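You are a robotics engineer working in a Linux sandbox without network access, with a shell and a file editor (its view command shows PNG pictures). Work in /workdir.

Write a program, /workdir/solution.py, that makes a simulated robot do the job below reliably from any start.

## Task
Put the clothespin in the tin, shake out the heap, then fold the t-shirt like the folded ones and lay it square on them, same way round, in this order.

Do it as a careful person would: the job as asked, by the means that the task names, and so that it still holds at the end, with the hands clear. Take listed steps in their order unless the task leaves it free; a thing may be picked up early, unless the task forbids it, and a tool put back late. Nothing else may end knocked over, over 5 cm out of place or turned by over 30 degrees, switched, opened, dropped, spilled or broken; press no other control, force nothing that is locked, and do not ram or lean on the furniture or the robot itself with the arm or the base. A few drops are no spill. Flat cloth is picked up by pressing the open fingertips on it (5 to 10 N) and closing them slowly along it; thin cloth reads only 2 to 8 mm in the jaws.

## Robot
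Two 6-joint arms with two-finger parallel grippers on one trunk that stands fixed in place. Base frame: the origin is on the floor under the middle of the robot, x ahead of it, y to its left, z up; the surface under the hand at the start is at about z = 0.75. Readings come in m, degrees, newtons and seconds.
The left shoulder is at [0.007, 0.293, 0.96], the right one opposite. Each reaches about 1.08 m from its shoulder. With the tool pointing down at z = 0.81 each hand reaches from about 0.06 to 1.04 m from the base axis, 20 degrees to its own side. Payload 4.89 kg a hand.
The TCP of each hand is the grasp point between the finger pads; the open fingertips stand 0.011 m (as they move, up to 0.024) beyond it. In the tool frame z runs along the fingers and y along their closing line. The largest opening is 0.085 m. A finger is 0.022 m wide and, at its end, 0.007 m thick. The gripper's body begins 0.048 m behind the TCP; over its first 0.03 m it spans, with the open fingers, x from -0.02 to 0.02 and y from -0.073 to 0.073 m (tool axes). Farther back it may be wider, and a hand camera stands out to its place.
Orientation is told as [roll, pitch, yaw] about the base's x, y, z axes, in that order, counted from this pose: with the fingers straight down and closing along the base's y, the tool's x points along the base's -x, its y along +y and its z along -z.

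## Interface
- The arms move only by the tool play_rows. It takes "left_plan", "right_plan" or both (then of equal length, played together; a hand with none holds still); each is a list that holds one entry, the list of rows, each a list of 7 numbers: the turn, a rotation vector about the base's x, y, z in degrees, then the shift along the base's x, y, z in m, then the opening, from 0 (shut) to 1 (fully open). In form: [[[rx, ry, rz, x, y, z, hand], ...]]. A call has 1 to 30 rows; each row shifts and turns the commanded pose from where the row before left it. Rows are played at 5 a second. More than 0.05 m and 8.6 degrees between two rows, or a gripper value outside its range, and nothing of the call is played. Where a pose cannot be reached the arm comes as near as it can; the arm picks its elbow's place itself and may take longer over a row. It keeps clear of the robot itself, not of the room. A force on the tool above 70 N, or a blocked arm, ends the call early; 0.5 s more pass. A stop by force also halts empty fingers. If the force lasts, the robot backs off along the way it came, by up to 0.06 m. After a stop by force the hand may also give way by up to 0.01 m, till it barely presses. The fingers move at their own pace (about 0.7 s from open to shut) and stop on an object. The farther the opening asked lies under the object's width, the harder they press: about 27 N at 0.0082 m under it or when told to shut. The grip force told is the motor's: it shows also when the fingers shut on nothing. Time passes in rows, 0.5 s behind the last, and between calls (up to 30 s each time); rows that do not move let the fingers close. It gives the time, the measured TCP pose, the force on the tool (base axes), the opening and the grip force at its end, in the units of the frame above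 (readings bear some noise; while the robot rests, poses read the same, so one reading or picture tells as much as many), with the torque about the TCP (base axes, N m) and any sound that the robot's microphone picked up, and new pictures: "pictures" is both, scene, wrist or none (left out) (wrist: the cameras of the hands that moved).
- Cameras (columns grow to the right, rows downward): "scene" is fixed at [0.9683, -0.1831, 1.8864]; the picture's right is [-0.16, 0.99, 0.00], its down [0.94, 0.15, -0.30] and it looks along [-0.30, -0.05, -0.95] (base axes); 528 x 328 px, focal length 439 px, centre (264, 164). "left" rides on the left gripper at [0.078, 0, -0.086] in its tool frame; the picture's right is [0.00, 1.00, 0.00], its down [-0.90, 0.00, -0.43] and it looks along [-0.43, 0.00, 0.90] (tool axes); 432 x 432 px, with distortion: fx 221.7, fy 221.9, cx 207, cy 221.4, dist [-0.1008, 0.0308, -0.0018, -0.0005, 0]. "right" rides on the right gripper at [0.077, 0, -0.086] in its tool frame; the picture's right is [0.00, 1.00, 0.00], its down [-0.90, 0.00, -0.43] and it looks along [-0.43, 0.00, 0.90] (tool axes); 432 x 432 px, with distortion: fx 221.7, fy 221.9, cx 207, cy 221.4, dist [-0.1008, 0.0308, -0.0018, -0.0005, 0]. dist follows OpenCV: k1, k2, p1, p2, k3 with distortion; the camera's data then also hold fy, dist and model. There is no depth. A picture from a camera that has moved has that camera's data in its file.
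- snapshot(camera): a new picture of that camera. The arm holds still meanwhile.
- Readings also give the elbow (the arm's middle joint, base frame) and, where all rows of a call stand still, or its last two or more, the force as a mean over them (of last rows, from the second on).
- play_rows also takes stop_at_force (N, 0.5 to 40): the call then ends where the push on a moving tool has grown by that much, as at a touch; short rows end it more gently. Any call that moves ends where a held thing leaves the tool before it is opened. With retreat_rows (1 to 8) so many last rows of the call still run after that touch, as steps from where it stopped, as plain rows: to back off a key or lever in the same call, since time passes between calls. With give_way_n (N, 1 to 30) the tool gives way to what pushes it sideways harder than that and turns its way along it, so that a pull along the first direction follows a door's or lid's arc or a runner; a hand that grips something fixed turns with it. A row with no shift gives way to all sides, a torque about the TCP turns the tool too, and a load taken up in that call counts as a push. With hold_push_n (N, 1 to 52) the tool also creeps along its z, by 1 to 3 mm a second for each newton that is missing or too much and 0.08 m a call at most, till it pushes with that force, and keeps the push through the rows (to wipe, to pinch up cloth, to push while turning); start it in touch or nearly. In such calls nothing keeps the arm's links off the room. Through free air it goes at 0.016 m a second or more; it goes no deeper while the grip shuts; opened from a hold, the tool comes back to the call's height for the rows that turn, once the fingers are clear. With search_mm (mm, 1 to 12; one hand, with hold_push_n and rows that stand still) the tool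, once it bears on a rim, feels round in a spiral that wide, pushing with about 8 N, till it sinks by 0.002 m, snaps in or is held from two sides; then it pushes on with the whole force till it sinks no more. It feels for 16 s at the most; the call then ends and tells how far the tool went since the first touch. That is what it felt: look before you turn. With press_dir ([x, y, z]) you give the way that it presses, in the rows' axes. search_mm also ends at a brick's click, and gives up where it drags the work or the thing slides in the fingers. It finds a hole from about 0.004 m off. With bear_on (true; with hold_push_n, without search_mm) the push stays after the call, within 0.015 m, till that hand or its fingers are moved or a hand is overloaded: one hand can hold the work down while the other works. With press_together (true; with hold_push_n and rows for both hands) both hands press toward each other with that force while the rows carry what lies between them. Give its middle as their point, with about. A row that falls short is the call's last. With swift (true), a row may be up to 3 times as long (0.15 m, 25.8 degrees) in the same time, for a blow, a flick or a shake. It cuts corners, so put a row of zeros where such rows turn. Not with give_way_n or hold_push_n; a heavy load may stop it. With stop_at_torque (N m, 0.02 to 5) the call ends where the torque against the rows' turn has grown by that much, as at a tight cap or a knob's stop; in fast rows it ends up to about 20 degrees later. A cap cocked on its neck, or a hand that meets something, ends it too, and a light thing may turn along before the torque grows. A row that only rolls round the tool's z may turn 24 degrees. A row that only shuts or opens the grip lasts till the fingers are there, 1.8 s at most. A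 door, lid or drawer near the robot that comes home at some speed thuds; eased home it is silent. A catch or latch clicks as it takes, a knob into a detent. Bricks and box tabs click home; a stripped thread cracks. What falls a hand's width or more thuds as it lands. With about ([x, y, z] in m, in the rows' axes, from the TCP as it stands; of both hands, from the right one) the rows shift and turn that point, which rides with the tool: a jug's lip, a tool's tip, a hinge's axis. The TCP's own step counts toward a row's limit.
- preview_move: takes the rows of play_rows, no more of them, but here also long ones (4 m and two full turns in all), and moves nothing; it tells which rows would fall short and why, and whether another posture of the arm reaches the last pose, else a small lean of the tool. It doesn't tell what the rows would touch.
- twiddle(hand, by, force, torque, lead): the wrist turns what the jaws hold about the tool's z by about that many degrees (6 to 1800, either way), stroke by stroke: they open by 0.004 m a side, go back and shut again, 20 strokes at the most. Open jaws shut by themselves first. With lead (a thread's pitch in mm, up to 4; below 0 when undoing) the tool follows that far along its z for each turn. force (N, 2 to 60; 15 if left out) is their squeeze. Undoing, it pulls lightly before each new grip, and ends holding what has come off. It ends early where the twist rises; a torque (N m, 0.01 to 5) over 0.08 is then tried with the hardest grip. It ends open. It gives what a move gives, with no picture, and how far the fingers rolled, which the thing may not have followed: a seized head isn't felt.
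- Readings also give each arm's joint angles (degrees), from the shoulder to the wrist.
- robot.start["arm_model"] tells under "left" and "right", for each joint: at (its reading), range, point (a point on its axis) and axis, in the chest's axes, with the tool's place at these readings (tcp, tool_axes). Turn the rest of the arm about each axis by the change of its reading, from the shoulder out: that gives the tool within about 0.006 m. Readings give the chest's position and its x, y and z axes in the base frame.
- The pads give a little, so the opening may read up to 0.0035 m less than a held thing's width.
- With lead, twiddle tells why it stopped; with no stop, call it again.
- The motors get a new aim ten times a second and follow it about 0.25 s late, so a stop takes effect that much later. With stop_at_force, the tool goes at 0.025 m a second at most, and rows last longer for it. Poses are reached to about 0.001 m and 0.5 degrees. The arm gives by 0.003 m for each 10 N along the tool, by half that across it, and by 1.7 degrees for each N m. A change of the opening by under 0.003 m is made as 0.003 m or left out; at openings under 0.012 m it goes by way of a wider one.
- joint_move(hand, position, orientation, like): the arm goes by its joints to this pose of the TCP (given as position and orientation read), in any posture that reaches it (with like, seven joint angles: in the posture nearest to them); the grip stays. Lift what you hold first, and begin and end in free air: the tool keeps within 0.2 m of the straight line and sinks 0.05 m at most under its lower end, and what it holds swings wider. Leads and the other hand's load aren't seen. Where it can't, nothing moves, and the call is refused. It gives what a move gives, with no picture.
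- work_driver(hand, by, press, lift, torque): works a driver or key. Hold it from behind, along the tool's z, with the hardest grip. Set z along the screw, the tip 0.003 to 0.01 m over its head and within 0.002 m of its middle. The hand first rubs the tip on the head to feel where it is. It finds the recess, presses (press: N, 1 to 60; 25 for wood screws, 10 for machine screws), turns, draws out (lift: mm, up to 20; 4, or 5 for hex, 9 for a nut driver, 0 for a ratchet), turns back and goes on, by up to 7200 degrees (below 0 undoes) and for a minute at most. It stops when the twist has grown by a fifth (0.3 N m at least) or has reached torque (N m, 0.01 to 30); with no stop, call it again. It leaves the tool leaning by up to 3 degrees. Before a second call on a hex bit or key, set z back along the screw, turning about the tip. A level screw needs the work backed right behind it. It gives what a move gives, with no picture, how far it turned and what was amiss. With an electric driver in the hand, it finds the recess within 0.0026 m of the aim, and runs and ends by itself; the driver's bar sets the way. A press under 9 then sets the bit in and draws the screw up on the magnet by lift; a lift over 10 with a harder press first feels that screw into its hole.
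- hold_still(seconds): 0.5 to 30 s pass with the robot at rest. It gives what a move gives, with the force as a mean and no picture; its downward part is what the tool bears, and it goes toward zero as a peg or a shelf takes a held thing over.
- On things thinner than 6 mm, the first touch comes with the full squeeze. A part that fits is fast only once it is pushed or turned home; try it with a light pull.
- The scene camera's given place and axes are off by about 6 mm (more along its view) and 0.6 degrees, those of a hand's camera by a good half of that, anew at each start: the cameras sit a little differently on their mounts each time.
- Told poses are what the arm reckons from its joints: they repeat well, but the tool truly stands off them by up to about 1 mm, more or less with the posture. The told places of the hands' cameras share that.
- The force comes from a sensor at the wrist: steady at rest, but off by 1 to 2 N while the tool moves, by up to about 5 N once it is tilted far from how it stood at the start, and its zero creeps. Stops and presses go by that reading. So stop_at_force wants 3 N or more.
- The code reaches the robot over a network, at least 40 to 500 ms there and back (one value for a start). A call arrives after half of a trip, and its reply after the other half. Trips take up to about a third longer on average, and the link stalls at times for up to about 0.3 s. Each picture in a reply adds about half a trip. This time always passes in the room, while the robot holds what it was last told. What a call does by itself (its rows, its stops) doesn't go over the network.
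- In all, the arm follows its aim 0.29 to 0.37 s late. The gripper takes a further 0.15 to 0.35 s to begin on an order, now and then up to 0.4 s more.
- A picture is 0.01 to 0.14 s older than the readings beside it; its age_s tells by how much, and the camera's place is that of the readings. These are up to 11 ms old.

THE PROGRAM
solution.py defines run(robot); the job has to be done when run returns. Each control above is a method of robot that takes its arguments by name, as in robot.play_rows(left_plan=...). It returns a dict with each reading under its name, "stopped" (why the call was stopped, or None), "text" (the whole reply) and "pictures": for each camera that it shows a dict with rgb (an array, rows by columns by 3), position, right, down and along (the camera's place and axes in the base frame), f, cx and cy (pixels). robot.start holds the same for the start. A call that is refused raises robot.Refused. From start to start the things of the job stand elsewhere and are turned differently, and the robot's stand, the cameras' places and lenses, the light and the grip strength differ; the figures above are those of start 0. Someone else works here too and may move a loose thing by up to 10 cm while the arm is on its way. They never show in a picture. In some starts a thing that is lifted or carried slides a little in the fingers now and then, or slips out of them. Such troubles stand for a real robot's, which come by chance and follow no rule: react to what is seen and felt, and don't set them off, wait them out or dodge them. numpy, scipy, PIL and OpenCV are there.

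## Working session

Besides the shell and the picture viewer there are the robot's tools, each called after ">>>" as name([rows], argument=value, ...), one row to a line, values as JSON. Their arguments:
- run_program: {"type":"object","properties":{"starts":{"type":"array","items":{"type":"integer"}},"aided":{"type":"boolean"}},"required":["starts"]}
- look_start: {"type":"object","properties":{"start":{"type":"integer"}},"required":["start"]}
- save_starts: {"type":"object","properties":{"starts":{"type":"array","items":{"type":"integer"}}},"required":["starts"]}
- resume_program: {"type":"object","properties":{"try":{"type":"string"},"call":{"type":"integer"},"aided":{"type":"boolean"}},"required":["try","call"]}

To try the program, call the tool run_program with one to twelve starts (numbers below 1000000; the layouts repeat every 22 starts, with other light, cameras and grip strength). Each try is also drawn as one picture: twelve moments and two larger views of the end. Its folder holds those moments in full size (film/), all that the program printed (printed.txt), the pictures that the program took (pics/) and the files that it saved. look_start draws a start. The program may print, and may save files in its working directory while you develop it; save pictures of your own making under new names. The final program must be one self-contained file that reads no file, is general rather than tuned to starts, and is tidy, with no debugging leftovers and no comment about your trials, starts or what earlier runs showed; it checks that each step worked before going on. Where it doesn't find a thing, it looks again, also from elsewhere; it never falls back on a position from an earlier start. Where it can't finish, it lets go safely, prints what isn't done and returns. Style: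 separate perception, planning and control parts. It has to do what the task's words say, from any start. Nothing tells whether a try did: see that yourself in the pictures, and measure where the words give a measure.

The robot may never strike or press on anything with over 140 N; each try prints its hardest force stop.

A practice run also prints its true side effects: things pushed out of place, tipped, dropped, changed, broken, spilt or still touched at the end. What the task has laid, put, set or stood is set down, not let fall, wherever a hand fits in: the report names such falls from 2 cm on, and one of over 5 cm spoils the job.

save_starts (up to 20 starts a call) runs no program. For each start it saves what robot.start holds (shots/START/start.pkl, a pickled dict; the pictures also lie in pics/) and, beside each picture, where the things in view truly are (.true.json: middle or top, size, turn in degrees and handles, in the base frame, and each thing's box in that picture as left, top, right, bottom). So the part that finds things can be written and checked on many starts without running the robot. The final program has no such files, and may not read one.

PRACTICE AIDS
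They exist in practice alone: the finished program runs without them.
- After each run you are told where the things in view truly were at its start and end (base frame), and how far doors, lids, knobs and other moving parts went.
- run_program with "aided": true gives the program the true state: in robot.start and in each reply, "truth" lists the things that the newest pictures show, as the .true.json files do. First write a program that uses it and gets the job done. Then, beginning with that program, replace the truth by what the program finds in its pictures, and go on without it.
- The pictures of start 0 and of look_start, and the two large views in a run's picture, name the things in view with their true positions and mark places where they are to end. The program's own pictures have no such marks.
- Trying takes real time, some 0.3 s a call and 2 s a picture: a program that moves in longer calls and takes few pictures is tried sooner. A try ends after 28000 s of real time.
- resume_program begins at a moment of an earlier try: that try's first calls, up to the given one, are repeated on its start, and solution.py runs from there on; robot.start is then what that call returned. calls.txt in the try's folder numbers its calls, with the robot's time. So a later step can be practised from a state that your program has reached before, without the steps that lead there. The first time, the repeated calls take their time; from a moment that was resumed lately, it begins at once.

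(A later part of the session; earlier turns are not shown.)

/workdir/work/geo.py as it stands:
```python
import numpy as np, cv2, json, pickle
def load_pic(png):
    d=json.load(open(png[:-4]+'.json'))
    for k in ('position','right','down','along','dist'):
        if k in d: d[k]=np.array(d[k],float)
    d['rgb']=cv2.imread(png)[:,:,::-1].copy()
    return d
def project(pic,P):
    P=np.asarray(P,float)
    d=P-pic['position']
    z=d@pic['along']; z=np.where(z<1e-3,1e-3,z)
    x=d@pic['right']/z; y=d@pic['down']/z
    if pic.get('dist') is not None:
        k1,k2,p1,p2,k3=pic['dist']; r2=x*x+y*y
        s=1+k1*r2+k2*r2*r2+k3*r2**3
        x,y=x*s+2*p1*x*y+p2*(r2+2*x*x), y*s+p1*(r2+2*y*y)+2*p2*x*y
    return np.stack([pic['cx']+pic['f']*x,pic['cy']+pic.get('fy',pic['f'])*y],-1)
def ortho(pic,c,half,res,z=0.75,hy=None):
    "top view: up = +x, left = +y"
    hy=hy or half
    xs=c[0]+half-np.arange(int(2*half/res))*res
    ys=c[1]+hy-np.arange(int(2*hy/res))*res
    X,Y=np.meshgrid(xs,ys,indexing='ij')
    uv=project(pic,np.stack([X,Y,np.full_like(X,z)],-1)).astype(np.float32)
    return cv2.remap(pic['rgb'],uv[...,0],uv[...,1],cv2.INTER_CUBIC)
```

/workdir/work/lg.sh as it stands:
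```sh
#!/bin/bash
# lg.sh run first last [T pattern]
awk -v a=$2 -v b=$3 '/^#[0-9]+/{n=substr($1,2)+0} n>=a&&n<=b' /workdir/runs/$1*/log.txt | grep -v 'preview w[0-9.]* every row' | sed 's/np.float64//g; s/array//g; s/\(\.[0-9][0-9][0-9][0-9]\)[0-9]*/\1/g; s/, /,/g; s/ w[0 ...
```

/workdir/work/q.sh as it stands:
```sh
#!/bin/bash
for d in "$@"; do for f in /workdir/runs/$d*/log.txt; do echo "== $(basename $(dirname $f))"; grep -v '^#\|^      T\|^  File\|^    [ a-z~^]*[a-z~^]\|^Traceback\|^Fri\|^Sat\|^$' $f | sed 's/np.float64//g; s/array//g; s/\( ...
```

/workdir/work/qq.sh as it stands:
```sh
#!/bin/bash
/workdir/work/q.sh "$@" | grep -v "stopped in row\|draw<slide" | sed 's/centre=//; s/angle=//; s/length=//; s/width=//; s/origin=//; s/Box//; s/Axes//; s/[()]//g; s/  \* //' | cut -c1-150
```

```bash
cd /workdir/work; ./qq.sh 049
```

```text
== 049_start233
pile [ 0.593, -0.555], 7.391, 0.231, 0.193 0.041
area 0.029 hem None
area 0.102 hem [ 0.473, -0.085], 350
body [ 0.613, -0.112], 349.012, 0.296, 0.327 1.051 False
area 0.141 hem [ 0.493, -0.167], 4
body [ 0.699, -0.15 ], 5.116, 0.427, 0.322 1.024 False
bulge 0.012
bulge -0.012
strip [ 0.697, -0.137], 4.705, 0.431, 0.177 0.987
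packet [ 0.548, -0.148], 185.964, 0.225, 0.181 0.976 0.006 0.529
pile [ 0.593, -0.555], 7.431, 0.231, 0.193
packet [ 0.591, -0.129], 4.404, 0.223, 0.178 0.977 0.004 0.659
pile [ 0.577, -0.471], 12.225, 0.231, 0.194
packet [ 0.583, -0.472], 10.536, 0.224, 0.195 0.972 0.008 0.589
misfit 0.011
END Sat Dec 26 00:46:36 2026 wall 934
== 049_start234
pile [ 0.447, -0.474], 3.857, 0.226, 0.188 0.041
area 0.029 hem None
area 0.089 hem [ 0.406, -0.116], 356
body [ 0.529, -0.124], 356.143, 0.263, 0.319 1.059 False
area 0.137 hem [ 0.347, -0.135], 4
body [ 0.553, -0.116], 3.930, 0.417, 0.316 1.039 False
bulge -0.003
bulge -0.001
strip [ 0.552, -0.117], 4.236, 0.424, 0.165 0.983
packet [ 0.411, -0.114], -163.698, 0.189, 0.169 0.993 0.001 1.521
pile [ 0.447, -0.474], 3.772, 0.226, 0.188
packet [ 0.455, -0.106], 6.170, 0.193, 0.169 0.989 0.002 1.374
pile [ 0.438, -0.358], 8.672, 0.227, 0.189
packet [ 0.447, -0.365], 4.763, 0.204, 0.179 0.960 0.004 0.936
misfit 0.024
packet [ 0.444, -0.363], 6.600, 0.207, 0.180 0.968 0.005 0.829
misfit 0.017
END Sat Dec 26 00:48:18 2026 wall 1070
== 049_start235
trouble: the load slipped or the hands were held up
trouble: the fingers missed the clothespin
pile [ 0.596, -0.34 ], 8.942, 0.232, 0.194 0.042
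area 0.030 hem None
area 0.100 hem [0.57 , 0.004], 352
body [ 0.706, -0.023], 350.713, 0.295, 0.327 1.042 False
area 0.141 hem [ 0.491, -0.04 ], 0
body [ 0.703, -0.044], -1.672, 0.422, 0.324 1.031 False
bulge 0.006
bulge -0.006
strip [ 0.697, -0.036], -1.385, 0.435, 0.175 0.998
packet [ 0.55 , -0.033], 180.430, 0.228, 0.180 0.989 0.005 0.602
pile [ 0.596, -0.339], 9.211, 0.232, 0.194
packet [ 0.597, -0.025], 5.964, 0.227, 0.180 0.974 0.003 0.597
pile [ 0.595, -0.34 ], 9.114, 0.231, 0.194
packet [ 0.601, -0.339], 9.102, 0.224, 0.187 0.973 0.003 0.336
misfit 0.009
END Sat Dec 26 00:46:53 2026 wall 986
== 049_start236
pile [ 0.636, -0.339], 4.088, 0.228, 0.190 0.041
area 0.029 hem None
area 0.091 hem [ 0.594, -0.05 ], 12
body [ 0.717, -0.029], 9.351, 0.271, 0.322 1.050 False
area 0.141 hem [ 0.542, -0.019], 4
body [ 0.747, -0.006], 3.391, 0.428, 0.321 1.027 False
bulge -0.000
bulge -0.007
strip [ 0.745, -0.002], 4.117, 0.428, 0.162 1.004
packet [ 0.598, -0.012], -173.210, 0.220, 0.166 0.998 0.004 1.000
pile [ 0.636, -0.339], 4.447, 0.229, 0.191
packet [ 0.649, -0.01 ], 7.592, 0.219, 0.167 0.982 0.003 0.999
pile [ 0.636, -0.339], 4.573, 0.228, 0.191
packet [ 0.638, -0.339], 4.504, 0.216, 0.183 0.969 0.004 0.505
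misfit 0.008
END Sat Dec 26 00:46:33 2026 wall 965
== 049_start239
pile [ 0.548, -0.367], -0.954, 0.225, 0.188 0.040
area 0.029 hem None
area 0.098 hem [0.444, 0.021], 354
body [0.584, 0.005], 354.454, 0.292, 0.322 1.045 False
area 0.134 hem [ 0.426, -0.057], 2
body [ 0.632, -0.036], 5.156, 0.416, 0.312 1.032 False
bulge -0.004
bulge -0.004
strip [ 0.63 , -0.035], 5.174, 0.421, 0.158 1.002
packet [ 0.493, -0.05 ], 183.782, 0.215, 0.162 0.991 0.002 1.055
pile [ 0.547, -0.367], -0.970, 0.225, 0.188
packet [ 0.572, -0.031], -0.916, 0.212, 0.160 0.968 0.005 1.144
pile [ 0.548, -0.367], -0.639, 0.224, 0.188
packet [ 0.55 , -0.373], -5.678, 0.212, 0.169 0.987 0.004 0.763
misfit 0.024
packet [ 0.549, -0.368], 0.894, 0.213, 0.175 0.972 0.005 0.521
misfit 0.009
END Sat Dec 26 00:47:53 2026 wall 1053
== 049_start241
pile [ 0.549, -0.435], 4.996, 0.227, 0.190 0.042
area 0.029 hem None
area 0.092 hem [ 0.549, -0.164], 358
body [ 0.676, -0.171], 357.397, 0.272, 0.320 1.062 False
area 0.140 hem [ 0.436, -0.133], 358
body [ 0.642, -0.136], 360.012, 0.421, 0.318 1.045 False
bulge -0.007
bulge 0.008
strip [ 0.642, -0.14 ], 362.299, 0.426, 0.171 1.002
packet [ 0.502, -0.146], -174.765, 0.223, 0.173 0.993 0.003 0.713
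pile [ 0.55 , -0.434], 4.942, 0.228, 0.190
packet [ 0.556, -0.158], 6.963, 0.222, 0.171 0.984 0.003 0.815
pile [ 0.549, -0.434], 5.079, 0.228, 0.190
packet [ 0.554, -0.432], 8.438, 0.216, 0.184 0.977 0.006 0.485
misfit 0.016
END Sat Dec 26 00:46:26 2026 wall 964
== 049_start244
trouble: the load slipped or the hands were held up
pile [ 0.648, -0.456], 4.373, 0.229, 0.191 0.042
area 0.029 hem None
area 0.090 hem [ 0.597, -0.126], 2
body [ 0.721, -0.126], 0.580, 0.273, 0.318 1.043 False
area 0.138 hem [ 0.548, -0.115], 4
body [ 0.749, -0.093], 4.931, 0.424, 0.322 1.012 False
bulge -5.096e-05
bulge 0.003
strip [ 0.746, -0.096], 4.416, 0.429, 0.172 1.011
packet [ 0.6  , -0.106], -174.805, 0.229, 0.180 0.984 0.003 0.430
pile [ 0.648, -0.456], 4.398, 0.229, 0.191
packet [ 0.653, -0.107], 4.267, 0.231, 0.174 0.975 0.005 0.703
pile [ 0.648, -0.457], 4.108, 0.229, 0.191
packet [ 0.646, -0.459], 2.703, 0.224, 0.181 0.994 0.004 0.412
misfit 0.009
END Sat Dec 26 00:46:06 2026 wall 941
== 049_start251
trouble: the load slipped or the hands were held up
pile [ 0.504, -0.068], 6.072, 0.232, 0.194 0.041
area 0.029 hem None
area 0.038 hem None
area 0.102 hem [0.407, 0.413], 344
body [0.543, 0.375], 344.651, 0.298, 0.324 1.055 False
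area 0.138 hem [0.425, 0.272], 8
body [0.633, 0.309], 10.268, 0.418, 0.323 1.024 False
bulge 0.000
bulge -0.001
strip [0.628, 0.31 ], 10.465, 0.429, 0.172 0.997
packet [0.484, 0.283], -170.466, 0.223, 0.183 0.972 0.005 0.476
pile [ 0.504, -0.068], 6.137, 0.232, 0.194
packet [0.511, 0.283], 3.899, 0.223, 0.177 0.962 0.004 0.695
pile [ 0.504, -0.068], 6.040, 0.232, 0.194
packet [ 0.51 , -0.065], 10.700, 0.229, 0.192 0.964 0.006 0.447
misfit 0.015
END Sat Dec 26 00:47:47 2026 wall 1000
```

```bash
cd /workdir/work && python3 pk.py 049_start233:-1: 049_start234 049_start235:-1: 049_start236:-1: 049_start239:-2: 049_start241:-1: 049_start244:-1: 049_start251:-1: ; for s in 235 244 251; do ./lg.sh 049_start$s 9 32 'T clothes' | grep -v 'travel<look\|snapshot' | cut -c1-190 | head -18; echo; done
```

```text
#10 12.6 n2 put_peg_in_tin<done R [0.629,-0.091,0.798] [0,0,-82] F[-0.7,-0.8,0.8] o0.0504 
#11 14.4 n1 put_peg_in_tin<done R [0.628,-0.091,0.774] [0,0,-82] F[-0.1,-1.1,0.9] o0.0504 
#12 16.3 n1 put_peg_in_tin<done R [0.63,-0.091,0.777] [0,0,-82] F[-0.5,-0.8,0.6] o0.0168 
      T clothespin [0.63,-0.093,0.758] 98.0
#13 18.1 n12 carry<put_peg_in_tin R [0.675,-0.17,0.87] [0,0,-82] F[-0.6,0.2,0.6] o0.0000 STOP stopped in row 5 (right hand): the held thing left the tool; the commanded pose is now the measu
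      > stopped in row 5 (right hand): the held thing left the tool; the commanded pose is now the measured one
      T clothespin [0.63,-0.096,0.758] 98.0
  * trouble: the load slipped or the hands were held up
#14 19.8 n4 let_go<done L [0.52,0.464,1.072] [0,0,0] F[0.0,-0.2,0.6] o0.0396 R [0.675,-0.171,0.922] [0,0,-82] F[0.2,0.0,-0.1] o0.0399 
#22 30.7 n7 travel<approach<put_peg_in_tin L [0.52,0.461,1.061] [0,0,0] F[0.1,-0.3,0.7] o0.0852 R [0.627,-0.089,0.853] [0,0,-81] F[0.4,-1.3,0.6] o0.0849 
#24 32.4 n2 put_peg_in_tin<done R [0.631,-0.095,0.799] [0,0,-81] F[-0.1,-0.5,1.1] o0.0501 
      T clothespin [0.57,-0.111,0.758] 87.0
#25 34.4 n1 put_peg_in_tin<done R [0.631,-0.095,0.773] [0,0,-81] F[-0.1,-0.8,1.0] o0.0501 
      T clothespin [0.551,-0.115,0.758] 86.0
#26 36.2 n1 put_peg_in_tin<done R [0.632,-0.095,0.777] [0,0,-81] F[-0.2,-0.7,-0.2] o0.0000 
  * trouble: the fingers missed the clothespin
#27 38.3 n6 let_go<done L [0.519,0.46,1.072] [0,0,0] F[0.1,-0.1,0.2] o0.0396 R [0.631,-0.095,0.922] [0,0,-81] F[0.0,-0.8,0.4] o0.0399 

#10 9.4 n2 put_peg_in_tin<done R [0.664,-0.115,0.799] [0,0,35] F[0.1,-0.1,0.5] o0.0504 
#11 11.2 n1 put_peg_in_tin<done R [0.664,-0.114,0.773] [0,0,35] F[-0.1,0.1,-0.3] o0.0499 
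#12 12.8 n1 put_peg_in_tin<done R [0.664,-0.115,0.777] [0,0,35] F[0.3,-0.1,0.1] o0.0172 
      T clothespin [0.666,-0.113,0.758] -145.0
#13 14.9 n13 carry<put_peg_in_tin R [0.756,-0.256,0.901] [0,0,66] F[-0.6,0.2,-0.2] o0.0000 STOP stopped in row 8 (right hand): the held thing left the tool; the commanded pose is now the mea
      > stopped in row 8 (right hand): the held thing left the tool; the commanded pose is now the measured one
      T clothespin [0.717,-0.195,0.758] -127.0
  * trouble: the load slipped or the hands were held up
#14 16.2 n3 let_go<done L [0.519,0.436,1.072] [0,0,0] F[0.4,0.2,-0.5] o0.0400 R [0.756,-0.256,0.922] [0,0,66] F[0.2,0.0,-0.4] o0.0400 
#25 26.7 n5 travel<approach<put_peg_in_tin L [0.52,0.353,1.06] [0,0,0] F[0.0,0.8,0.2] o0.0853 R [0.715,-0.198,0.853] [0,0,56] F[0.3,0.3,-0.1] o0.0848 
#27 28.8 n2 put_peg_in_tin<done R [0.72,-0.2,0.799] [0,0,56] F[-0.3,0.0,0.1] o0.0499 
#28 30.5 n1 put_peg_in_tin<done R [0.72,-0.2,0.774] [0,0,56] F[0.2,0.1,-0.2] o0.0499 
#29 32.1 n1 put_peg_in_tin<done R [0.719,-0.2,0.777] [0,0,56] F[0.0,0.0,-0.3] o0.0172 
      T clothespin [0.721,-0.197,0.759] -125.0
#30 35.1 n11 carry<put_peg_in_tin R [0.866,-0.424,0.983] [0,0,103] F[-0.1,-0.1,-0.5] o0.0172 
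      T clothespin [0.865,-0.421,0.965] -77.0
      T clothespin [0.865,-0.421,0.964] -77.0
#32 37.1 n5 carry<put_peg_in_tin R [0.869,-0.424,0.817] [0,0,103] F[-0.1,0.2,-0.6] o0.0172 

#10 12.5 n2 put_peg_in_tin<done L [0.494,0.307,0.799] [0,0,-76] F[0.2,-0.2,-0.1] o0.0504 
#11 14.4 n1 put_peg_in_tin<done L [0.492,0.307,0.773] [0,0,-75] F[0.0,0.4,0.3] o0.0504 
#12 16.2 n1 put_peg_in_tin<done L [0.494,0.307,0.776] [0,0,-76] F[0.1,0.1,0.6] o0.0172 
      T clothespin [0.494,0.307,0.758] 104.0
#13 18.7 n12 carry<put_peg_in_tin L [0.634,0.141,0.931] [0,0,-85] F[-0.6,-0.1,-0.3] o0.0000 STOP stopped in row 9 (left hand): the held thing left the tool; the commanded pose is now the mea
      > stopped in row 9 (left hand): the held thing left the tool; the commanded pose is now the measured one
      T clothespin [0.583,0.197,0.758] 84.0
  * trouble: the load slipped or the hands were held up
#14 20.8 n3 let_go<done L [0.634,0.141,0.929] [0,0,-85] F[-0.3,-0.1,0.0] o0.0399 R [0.52,-0.3,1.072] [0,0,0] F[0.4,0.6,0.1] o0.0399 
#25 33.1 n7 travel<approach<put_peg_in_tin L [0.581,0.199,0.853] [0,0,88] F[0.2,-0.2,-0.3] o0.0853 R [0.52,-0.352,1.06] [0,0,0] F[0.0,0.2,0.7] o0.0853 
#27 34.8 n2 put_peg_in_tin<done L [0.584,0.195,0.799] [0,0,88] F[0.0,0.1,0.2] o0.0504 
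#28 36.6 n1 put_peg_in_tin<done L [0.583,0.195,0.773] [0,0,88] F[0.2,0.3,0.0] o0.0504 
#29 38.3 n1 put_peg_in_tin<done L [0.584,0.195,0.777] [0,0,88] F[0.2,0.0,-0.3] o0.0172 
      T clothespin [0.584,0.197,0.758] 88.0
#30 41.0 n9 carry<put_peg_in_tin L [0.71,0.053,0.982] [0,0,90] F[0.0,0.2,-0.2] o0.0168 
      T clothespin [0.709,0.055,0.964] 90.0
#32 43.2 n5 carry<put_peg_in_tin L [0.712,0.051,0.818] [0,0,90] F[0.0,0.1,0.4] o0.0168 
      T clothespin [0.712,0.052,0.798] 90.0
```

View /workdir/work/o.png

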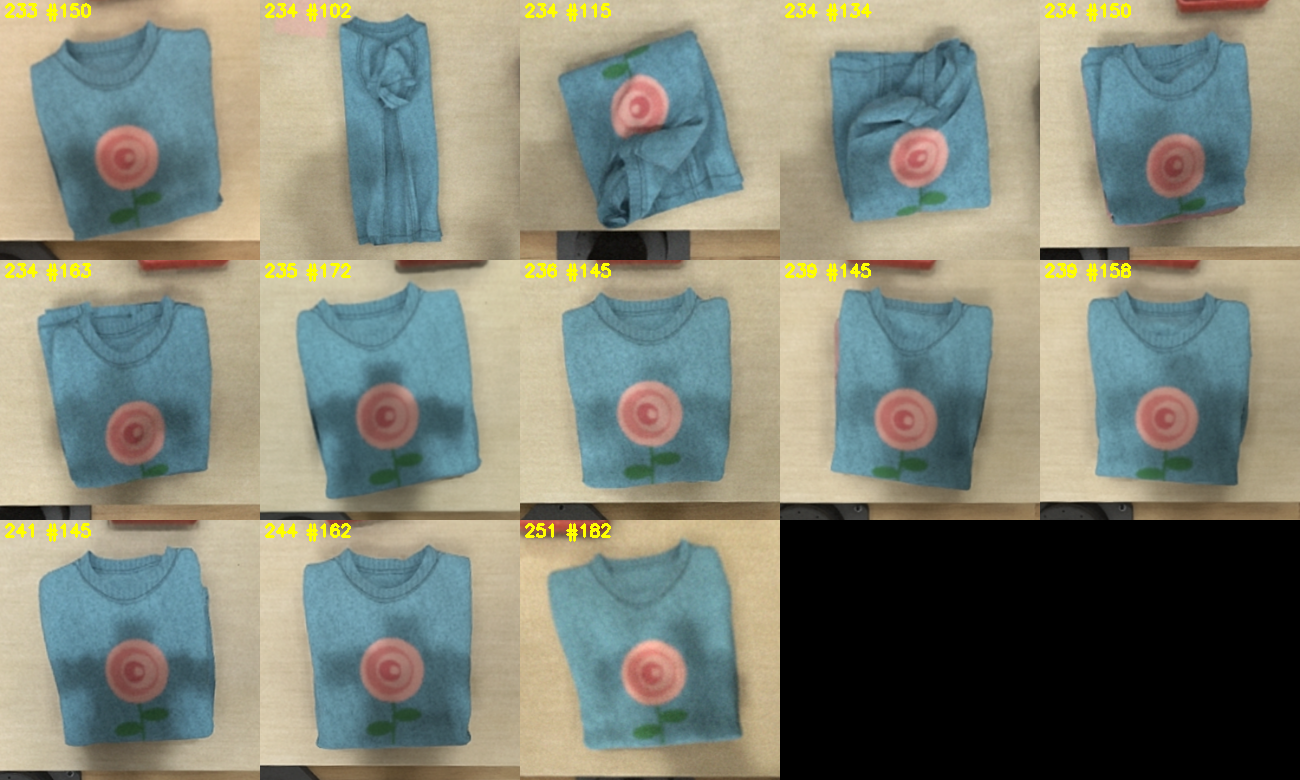

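```bash
cd /workdir; wc -l work/sol.py; sed -n 1,520p work/sol.py
```

```text
1508 work/sol.py
"""Put the clothespin in the tin, shake out the heap, fold the t-shirt and lay it on the pile.

Perception lays the hand cameras' pictures out on the table and measures things there.
Planning turns those measures into routes of the fingertips that both arms can follow.
Control plays the routes and checks the grips. The job, at the end, ties the three together.
Lengths are in metres, angles in degrees, all in the base frame.
"""
import functools
import heapq
import itertools
from collections import namedtuple

import cv2
import numpy as np
from scipy.spatial.transform import Rotation

TABLE = 0.75
OPEN = 0.085
GRAIN = 0.003    # the spacing of the points that stand for the shirt
SIDE = {"left": 1, "right": -1}
OTHER = {"left": "right", "right": "left"}


class Trouble(Exception):
    """A step did not work out."""


def wrap(angle, period=360):
    return (angle + period / 2) % period - period / 2


def toward(angle):
    return np.array([np.cos(np.radians(angle)), np.sin(np.radians(angle))])


def heading(vector):
    vector = np.asarray(vector)
    return np.degrees(np.arctan2(vector[..., 1], vector[..., 0]))


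def distance(a, b):
    return np.linalg.norm(np.asarray(a) - b, axis=-1)


class Axes(namedtuple("Axes", "origin angle")):
    """A frame on the table: s runs along the angle and v to the left of it."""

    def at(self, s, v=0.0):
        return self.origin + s * toward(self.angle) + v * toward(self.angle + 90)

    def local(self, points):
        offset = np.asarray(points) - self.origin
        return offset @ toward(self.angle), offset @ toward(self.angle + 90)


class Box(namedtuple("Box", "centre angle length width")):
    """A rectangle on the table whose length runs along the angle."""

    @property
    def axes(self):
        return Axes(self.centre, self.angle)

    def corners(self):
        return np.array([self.axes.at(s * self.length / 2, v * self.width / 2)
                         for s, v in ((1, 1), (1, -1), (-1, -1), (-1, 1))])

    def points(self):
        s, v = np.meshgrid(*(np.arange(-size / 2, size / 2, GRAIN)
                             for size in (self.length, self.width)))
        return self.axes.at(s.reshape(-1, 1), v.reshape(-1, 1))

    def beyond(self, points):
        """How far each of the points lies outside the rectangle."""
        s, v = self.axes.local(points)
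        return np.maximum(abs(s) - self.length / 2, abs(v) - self.width / 2)


def bounding_box(points):
    centre, (a, b), angle = cv2.minAreaRect(points.astype(np.float32))
    return Box(np.array(centre), angle if a > b else angle + 90, max(a, b), min(a, b))


# ---------------------------------------------------------------------------------- perception

class View:
    """A picture as log brightness, redness and blueness relative to the table."""

    OPEN_FINGERS = [(0, 310), (50, 300), (105, 245), (135, 245), (140, 290), (115, 350),
                    (125, 360), (285, 360), (297, 350), (272, 290), (275, 245), (305, 245),
                    (365, 300), (432, 315), (432, 432), (0, 432)]
    ANY_FINGERS = [(0, 310), (105, 238), (305, 238), (432, 315), (432, 432), (0, 432)]

    def __init__(self, picture, opening=None):
        """The opening is that of the fingers in a hand camera's picture."""
        self.picture = picture
        logs = np.log(cv2.GaussianBlur(picture["rgb"].astype(np.float32), (0, 0), 0.8) + 4)
        red, green, blue = np.moveaxis(logs, 2, 0)
        tones = np.dstack([logs.mean(2), red - green, blue - green])
        self.clear = np.ones(red.shape, np.uint8)
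        if opening is not None:
            fingers = self.OPEN_FINGERS if opening > OPEN - 0.004 else self.ANY_FINGERS
            cv2.fillPoly(self.clear, [np.array(fingers)], 0)
        pale = ((self.clear > 0) & (abs(tones[..., 1] - 0.1) < 0.16)
                & (abs(tones[..., 2] + 0.19) < 0.19))
        pale = tones[pale if pale.sum() > 100 else self.clear > 0]
        bright = pale[pale[:, 0] > np.percentile(pale[:, 0], 90) - 0.25]
        self.tones = tones - np.median(bright, 0)

    def middle(self):
        """The spot on the table that the camera looks at."""
        position, along = np.array(self.picture["position"]), np.array(self.picture["along"])
        return position[:2] + along[:2] * (position[2] - TABLE) / max(-along[2], 0.7)

    def pixels(self, points):
        camera = self.picture
        offset = points - np.asarray(camera["position"])
        depth = np.maximum(offset @ np.asarray(camera["along"]), 1e-3)
        x = offset @ np.asarray(camera["right"]) / depth
        y = offset @ np.asarray(camera["down"]) / depth
        k1, k2, p1, p2, k3 = camera.get("dist", np.zeros(5))
        r2 = np.minimum(x * x + y * y, 4)
        scale = 1 + r2 * (k1 + r2 * (k2 + r2 * k3))
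        x, y = (x * scale + 2 * p1 * x * y + p2 * (r2 + 2 * x * x),
                y * scale + 2 * p2 * x * y + p1 * (r2 + 2 * y * y))
        return ((camera["cx"] + camera["f"] * x).astype(np.float32),
                (camera["cy"] + camera.get("fy", camera["f"]) * y).astype(np.float32))


class Chart:
    """A view laid out on a level square of the given half size, at a height over the table."""

    def __init__(self, view, centre, half, height=0.002, step=0.002):
        self.step = step
        ticks = np.arange(-half, half, step)
        self.xy = np.stack(np.meshgrid(centre[0] + ticks, centre[1] + ticks, indexing="ij"), -1)
        level = np.full(self.xy.shape[:2], TABLE + height)
        columns, rows = view.pixels(np.dstack([self.xy, level]))
        self.seen = cv2.remap(view.clear, columns, rows, cv2.INTER_NEAREST) > 0
        tones = cv2.remap(view.tones, columns, rows, cv2.INTER_LINEAR,
                          borderMode=cv2.BORDER_REPLICATE)
        self.light, self.red, self.blue = np.moveaxis(tones, 2, 0)

    def disc(self, size):
        return cv2.getStructuringElement(cv2.MORPH_ELLIPSE, (int(size / self.step) | 1,) * 2)

    def morph(self, mask, operation, size):
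        return cv2.morphologyEx(mask.astype(np.uint8), operation, self.disc(size)) > 0

    def against_surroundings(self, tone, size=0.06):
        coarse = np.clip(128 + 100 * tone, 0, 255).astype(np.uint8)
        return tone - (cv2.medianBlur(coarse, int(size / self.step) | 1) - 127.5) / 100

    def table(self):
        return self.seen & (self.light > -0.9) & (np.hypot(self.red, self.blue) < 0.13)

    def shirt(self):
        return self.seen & (self.blue - self.red > 0.33) & (self.red < -0.15) & (self.blue > -0.06)

    def pile(self):
        return (self.seen & (self.red + self.blue > 0.17) & (self.red > 0.05) & (self.red < 0.42)
                & (self.blue > -0.02) & (self.light > -1.1))

    def tin(self):
        return self.seen & (self.red > 0.33) & (self.red + self.blue > 0.42)

    def vacant(self):
        """Bare table, or the shirt: no thing lies there, not even a thin or a pale one."""
        tone = cv2.GaussianBlur(self.light + 2 * self.red, (0, 0), 0.002 / self.step)
        thin = cv2.morphologyEx(tone, cv2.MORPH_BLACKHAT, self.disc(0.014)) > 0.08
        cloth = sum(self.blobs(self.shirt(), 0.005), np.zeros(thin.shape))
        return (self.table() & (self.red + self.blue < 0.1) & ~thin
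                | self.morph(cloth, cv2.MORPH_DILATE, 0.04))

    def blobs(self, mask, least_area):
        """The mask's connected parts with their holes filled, the largest first."""
        contours, _ = cv2.findContours(mask.astype(np.uint8), cv2.RETR_EXTERNAL,
                                       cv2.CHAIN_APPROX_SIMPLE)
        for contour in sorted(contours, key=cv2.contourArea, reverse=True):
            if cv2.contourArea(contour) * self.step ** 2 >= least_area:
                yield cv2.drawContours(np.zeros(mask.shape, np.uint8), [contour], 0, 1, -1) > 0

    def whole(self, blob):
        return self.seen[self.morph(blob, cv2.MORPH_DILATE, 0.012)].all()

    def on_table(self, blob, share):
        ring = (self.morph(blob, cv2.MORPH_DILATE, 0.05) & self.seen
                & ~self.morph(blob, cv2.MORPH_DILATE, 0.02))
        return ring.any() and self.table()[ring].mean() > share


def glimpses(view, colour, least_area):
    """The middles of the largest patches of a colour on the table, even of half hidden ones."""
    chart = Chart(view, view.middle(), 0.75, 0.02, 0.004)
    blobs = itertools.islice(chart.blobs(colour(chart), least_area), 3)
    return [chart.xy[blob].mean(0) for blob in blobs if chart.on_table(blob, 0.25)]


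def find_peg(view, near, half):
    chart = Chart(view, near, half, 0.01)
    warm = chart.seen & (chart.against_surroundings(chart.red - chart.blue) > 0.085)
    for blob in chart.blobs(chart.morph(warm, cv2.MORPH_CLOSE, 0.008), 0.0005):
        box = bounding_box(chart.xy[blob])
        if (0.06 < box.length < 0.11 and 0.011 < box.width < 0.04 and chart.whole(blob)
                and 0 < chart.red[blob].mean() < 0.125 and -0.22 < chart.blue[blob].mean() < -0.04
                and chart.light[blob].mean() > -0.85 and chart.on_table(blob, 0.55)):
            points = chart.xy[blob]
            axis = np.linalg.eigh(np.cov(points.T))[1][:, 1]
            return box._replace(angle=heading(axis))
    return None


def find_tin(view, near, half):
    chart = Chart(view, near, half, 0.03)
    for blob in chart.blobs(chart.morph(chart.tin(), cv2.MORPH_CLOSE, 0.008), 0.006):
        box = bounding_box(chart.xy[blob])
        if (0.1 < box.length < 0.17 and 0.07 < box.width < 0.13 and chart.whole(blob)
                and chart.on_table(blob, 0.3)):
            return box
    return None


def shows_peg_in(view, tin):
    chart = Chart(view, tin.centre, 0.08, 0.018, 0.001)
    s, v = tin.axes.local(chart.xy)
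    inside = chart.seen & (abs(s) < tin.length / 2 - 0.012) & (abs(v) < tin.width / 2 - 0.012)
    wood = inside & (chart.red < 0.3) & (chart.blue < 0.02) & (chart.light > -1.1)
    return wood.sum() * chart.step ** 2 > 0.0004


def find_pile(view, near, half, height=0.035):
    """The top folded shirt with its rounded rim; the box's angle points to its collar."""
    chart, rim = Chart(view, near, half, height), 0.008
    for blob in chart.blobs(chart.morph(chart.pile(), cv2.MORPH_OPEN, 0.012), 0.022):
        box = bounding_box(chart.xy[blob])
        if box.length < 0.3 and chart.whole(blob) and chart.on_table(blob, 0.3):
            box = fit_box(chart.xy[blob], box.angle)
            s, v = box.axes.local(chart.xy)
            seams = np.maximum(-chart.against_surroundings(chart.light, 0.02), 0)
            seams[~blob] = 0.1
            middle = (abs(v) < 0.25 * box.width) & (abs(s) < box.length / 2 - 0.006)
            ahead, behind = (seams[middle & (way * s > 0.2 * box.length)].mean() for way in (1, -1))
            return Box(box.centre, wrap(box.angle + (0 if ahead > behind else 180)),
                       box.length + 2 * rim, box.width + 2 * rim)
    return None


def find_shirt(view, near, half, height=0.002):
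    """The points that the shirt covers, or None unless all of it is in view."""
    chart = Chart(view, near, half, height, GRAIN)
    for blob in chart.blobs(chart.shirt(), 0.02):
        hue, light = np.median((chart.red + chart.blue)[blob]), np.median(chart.light[blob])
        teal, pale = hue < -0.27, hue > -0.1 and light > -0.25
        if not (teal or pale) and chart.whole(blob) and chart.on_table(blob, 0.15):
            return chart.xy[blob]
    return None


def edges_across(s, v, stations):
    """The least and the greatest v of the points at each station of s."""
    cuts = [v[abs(s - station) < 0.005] for station in stations]
    return np.array([(cut.min(), cut.max()) if len(cut) else (np.nan, np.nan) for cut in cuts]).T


def fit_box(points, angle, part=(0.1, 0.9)):
    """The box whose long sides follow the outline over the given part of its length."""
    axes = Axes(points.mean(0), angle)
    for _ in range(2):
        s, v = axes.local(points)
        stations = s.min() + np.ptp(s) * np.linspace(*part, 16)
        low, high = edges_across(s, v, stations)
        middle = (low + high) / 2
        slope = np.nanmedian((middle[8:] - middle[:8]) / (stations[8:] - stations[:8]))
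        axes = Axes(axes.at(0, np.nanmedian(middle - slope * stations)),
                    axes.angle + np.degrees(np.arctan(slope)))
    width = np.nanmedian(high - low)
    s, v = axes.local(points)
    low, high = edges_across(v, s, width * np.linspace(-0.42, 0.42, 15))
    start, end = np.nanpercentile(low, 25), np.nanpercentile(high, 75)
    return Box(axes.at((start + end) / 2), axes.angle, end - start, width)


def outermost(points, angle):
    reach = points @ toward(angle)
    return points[reach > reach.max() - 0.002].mean(0)


def corner_heading(points, corner):
    return heading(corner - points[distance(points, corner) < 0.035].mean(0))


def far_ends(points):
    """The two points of the outline that lie farthest apart."""
    hull = cv2.convexHull(points.astype(np.float32))[:, 0]
    spans = distance(hull[:, None], hull)
    return hull[list(np.unravel_index(spans.argmax(), spans.shape))].astype(float)


def third_end(points, ends):
    """The point of the outline that lies farthest from the line through the two ends."""
    return points[abs(Axes(ends[0], heading(ends[1] - ends[0])).local(points)[1]).argmax()]


def area(points):
    return len(points) * GRAIN ** 2


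def find_hem(points):
    """Axes in the middle of the hem and its corners, if a whole hem ends the outline."""
    depth, best = 0.09, (0.88, None)
    for angle in range(0, 360, 2):
        s, v = Axes(np.zeros(2), angle).local(points)
        band = v[s < np.percentile(s, 0.5) + depth]
        width = np.ptp(np.percentile(band, [0.5, 99.5]))
        fill = area(band) / (depth * width)
        if 0.29 < width < 0.36 and fill > best[0] and area(points) > 0.07:
            best = (fill, angle)
    angle = best[1]
    if angle is None:
        return None
    band = points[points @ toward(angle) < (points @ toward(angle)).min() + depth]
    left, right = (outermost(band, angle + side * 135) for side in (1, -1))
    return Axes((left + right) / 2, angle), left, right


def lies_flat(points, body, fullness):
    """Whether the outline is that of a whole shirt: wide, long and full, with both sleeves out."""
    s, v = body.axes.local(points)
    top, upper = v[s > body.length / 2 - 0.04], v[s > 0]
    return (body.width > 0.3 and 1.23 < body.length / body.width < 1.45 and abs(top.mean()) < 0.035
            and min(upper.max(), -upper.min()) > 0.56 * body.width
            and area(points) > fullness * body.length * body.width)


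def find_print(view, points):
    """The middle of the print on the shirt's chest, or None if that does not show."""
    chart = Chart(view, points.mean(0), 0.3, 0.02, GRAIN)
    cloth = next(chart.blobs(chart.shirt(), 0.012), np.zeros_like(chart.seen))
    red = chart.xy[chart.morph(cloth, cv2.MORPH_ERODE, 0.02) & (chart.red > 0.1)]
    return np.median(red, 0) if area(red) > 0.001 else None


def fit_packet(points, chest, expected):
    """The folded shirt's box, pointing to the collar: away from the print, about as expected."""
    box = bounding_box(points)
    collar = heading(box.centre - chest + 0.015 * toward(expected))
    return fit_box(points, box.angle + 90 * round((collar - box.angle) / 90))


def untidiness(points, packet, pile):
    """The packet's worst flaw in size, fullness or what sticks out; 1 is the most a neat one has."""
    return max(abs(packet.length - pile.length) / 0.024, abs(packet.width - pile.width) / 0.024,
               (1 - area(points) / packet.length / packet.width) / 0.08,
               np.percentile(packet.beyond(points), 99.9) / 0.014)


def misfit(packet, pile):
    """How far the packet's edges lie from the pile's at the most."""
    return np.abs(pile.axes.local(pile.centre + packet.corners() - pile.corners())).max()


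def shows_edge(view, grip):
    """Whether the cloth still lies where the grip expects it: under it, and not beyond."""
    chart = Chart(view, grip.point, 0.09, grip.thickness)
    s, v = Axes(grip.point, grip.heading).local(chart.xy)
    line = chart.seen & (abs(v) < 0.004)
    under = ~chart.table()[line & (abs(s) < 0.008)]
    beyond = chart.shirt()[line & (abs(s - grip.depth - 0.022) < 0.016)]
    return under.sum() >= 0.3 * len(under) and beyond.sum() <= 0.85 * len(beyond)


class Floorplan:
    """How much each spot of the table is in the way of the shirt: 1 on things and off the table."""

    def __init__(self, views, centre):
        free, nearest = False, np.inf
        for view in views:
            chart = Chart(view, centre, 0.6, 0.0)
            camera = view.picture["position"]
            far = np.hypot(distance(chart.xy, camera[:2]), camera[2] - TABLE)
            closer = chart.morph(chart.seen, cv2.MORPH_ERODE, 0.02) & (far < nearest)
            free, nearest = np.where(closer, chart.vacant(), free), np.where(closer, far, nearest)
        room = cv2.distanceTransform(free.astype(np.uint8), cv2.DIST_L2, 5)[::4, ::4] * chart.step
        self.xy, self.step = chart.xy[::4, ::4], 4 * chart.step
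        self.crowding = np.clip(1 - room / 0.035, 0, 1) ** 2

    def overlap(self, outline, angle):
        """For each spot, the crowded area under the outline (s, v) laid there at this angle."""
        corners = np.array([Axes(np.zeros(2), angle).at(s, v) for s, v in outline]) / self.step
        half = int(abs(corners).max()) + 1
        stamp = cv2.fillPoly(np.zeros((2 * half + 1,) * 2, np.float32),
                             [np.round(corners[:, ::-1] + half).astype(np.int32)], 1)
        free = cv2.filter2D(1 - self.crowding, -1, stamp, borderType=cv2.BORDER_CONSTANT)
        return (stamp.sum() - free) * self.step ** 2


# ------------------------------------------------------------------------------------ planning
# A pose is an array: the point between the fingertips (x, y, z), the hand's yaw, the lean of
# the fingers as a level vector (two numbers), and the opening.

YAW, LEAN, GAP = 3, slice(4, 6), 6
DOWN = Rotation.from_matrix(np.diag([-1.0, 1.0, -1.0]))
CAMERA = np.array([0.078, 0, -0.086])
CLEAR = 0.15


def pose(xy, height, yaw=0.0, lean=(0, 0), gap=OPEN):
    return np.array([xy[0], xy[1], TABLE + height, yaw, lean[0], lean[1], gap], float)


def moved(start, shift=(0, 0), up=0.0, gap=None):
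    result = start + [shift[0], shift[1], up, 0, 0, 0, 0]
    if gap is not None:
        result[..., GAP] = gap
    return result


def raised(start, gap=None):
    return moved(start, up=max(0, TABLE + CLEAR - start[2]), gap=gap)


def tip_lead(gap):
    """How far the fingertips stand beyond the TCP; they swing forward as they shut."""
    link = 0.05715
    return 0.024 - link + np.sqrt(link ** 2 - (gap / 2 - 0.0055) ** 2)


def tool_frames(poses):
    """The TCP positions and the rotations of an array of poses."""
    zero = np.zeros(len(poses))
    tilt = Rotation.from_rotvec(np.c_[poses[:, 5], -poses[:, 4], zero], degrees=True)
    turns = tilt * Rotation.from_rotvec(np.c_[zero, zero, poses[:, YAW]], degrees=True) * DOWN
    return poses[:, :3] - turns.apply([0, 0, 1]) * tip_lead(poses[:, GAP:]), turns


def arm_base(hand):
    return np.array([0.06, 0.42 * SIDE[hand]])


def unwound(hand, xy, yaw):
    """The same yaw, counted within the turn that the wrist has there."""
    ahead = heading(np.asarray(xy) - arm_base(hand))
    return ahead + wrap(yaw - ahead)


class Postures:
    """How an arm stands at each of an array of poses."""

    UPPER, FORE, OFFSET, WRIST, HAND = 0.425, 0.3922, 0.134, 0.0997, 0.2423

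    def __init__(self, hand, poses):
        side, up = SIDE[hand], np.array([0, 0, 1.0])
        tcp, turns = tool_frames(poses)
        x, y, z = np.moveaxis(turns.as_matrix(), 2, 0)
        base = np.append(arm_base(hand), 0.96)
        wrist = tcp - self.HAND * z
        radius = np.maximum(distance(wrist[:, :2], base[:2]), self.OFFSET)
        swing = np.radians(heading(wrist - base)) + side * np.arcsin(self.OFFSET / radius)
        ahead = np.c_[np.cos(swing), np.sin(swing), np.zeros(len(poses))]
        inward = side * np.cross(ahead, up)
        link = side * np.cross(inward, z)
        link /= np.linalg.norm(link, axis=1, keepdims=True)
        knuckle = wrist - self.WRIST * link
        out, rise = ((knuckle - base) * ahead).sum(1), knuckle[:, 2] - base[2]
        stretch = np.hypot(out, rise)
        cosine = (stretch ** 2 + self.UPPER ** 2 - self.FORE ** 2) / (2 * stretch * self.UPPER)
        shoulder = np.arctan2(out, rise) - np.arccos(np.clip(cosine, -1, 1))
        elbow = base + self.UPPER * (np.sin(shoulder)[:, None] * ahead
                                     + np.cos(shoulder)[:, None] * up)
        self.roll = np.degrees(np.arctan2((np.cross(link, x) * z).sum(1), -(link * x).sum(1)))
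        aside, camera = self.OFFSET * inward, tcp + 0.075 * x - 0.095 * z
        base = base + 0 * tcp
        self.limbs = [(base - 0.12 * up, base, 0.07, 3), (base, base + aside, 0.065, 3),
                      (base + aside, base + aside, 0.07, 1),
                      (0.7 * base + 0.3 * elbow + aside, elbow + aside, 0.1, 6),
                      (elbow, knuckle - aside, 0.05, 8),
                      (knuckle - aside, knuckle, 0.05, 3), (knuckle, wrist, 0.05, 3),
                      (wrist, tcp - 0.07 * z, 0.045, 5), (camera, camera, 0.03, 1),
                      (tcp - 0.04 * (z + y), tcp - 0.04 * (z - y), 0.025, 2)]
        lowest = np.minimum(knuckle[:, 2] - 0.07, camera[:, 2] - 0.038)
        lowest = np.minimum(lowest, tcp[:, 2] - 0.04 * (z[:, 2] + abs(y[:, 2])) - 0.025)
        rearmost = np.minimum(tcp[:, 0] - 0.04 * z[:, 0] - 0.05 * abs(y[:, 0]), wrist[:, 0] + 0.06)
        self.at_trunk = (rearmost < 0.18) & (abs(tcp[:, 1]) < 0.3)
        self.fits = ((stretch > 0.185) & (stretch < 0.81) & (shoulder > np.radians(-25))
                     & (distance(tcp[:, :2], base[:, :2]) > 0.24) & (abs(self.roll) < 168)
                     & (lowest > TABLE) & ~self.at_trunk)

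    def balls(self):
        centres = [a + (b - a) * t for a, b, _, n in self.limbs for t in np.linspace(0, 1, n)]
        return np.stack(centres, 1), np.array([r for _, _, r, n in self.limbs for _ in range(n)])


def clearances(one, other):
    """The room between two arms at each of the postures that they go through together."""
    (a, radii_a), (b, radii_b) = one.balls, other.balls
    return (distance(a[:, :, None], b[:, None]) - radii_a[:, None] - radii_b).min((1, 2))


def eased(hand, poses):
    """The poses, leant outward or inward as little as brings them in reach; None if none does."""
    poses = np.array(poses, float)
    postures = Postures(hand, poses)
    short = ~postures.fits
    if short.any():
        outward = poses[short, :2] - arm_base(hand)
        radius = np.linalg.norm(outward, axis=1, keepdims=True)
        utmost = outward / radius * np.where(radius > 0.55, 72, -45)
        utmost[postures.at_trunk[short]] = (-40, 0)
        shares = np.linspace(0, 1, 37)[:, None, None]
        trials = np.repeat(poses[None, short], len(shares), 0)
        trials[..., LEAN] += shares * (utmost - trials[..., LEAN])
        fits = Postures(hand, trials.reshape(-1, 7)).fits.reshape(len(shares), -1)
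        if not fits.any(0).all():
            return None
        poses[short] = trials[fits.argmax(0), np.arange(short.sum())]
    return poses if (abs(np.diff(Postures(hand, poses).roll)) < 180).all() else None


def nudged(hand, poses):
    """The poses eased into reach, or as they are if that cannot be done."""
```

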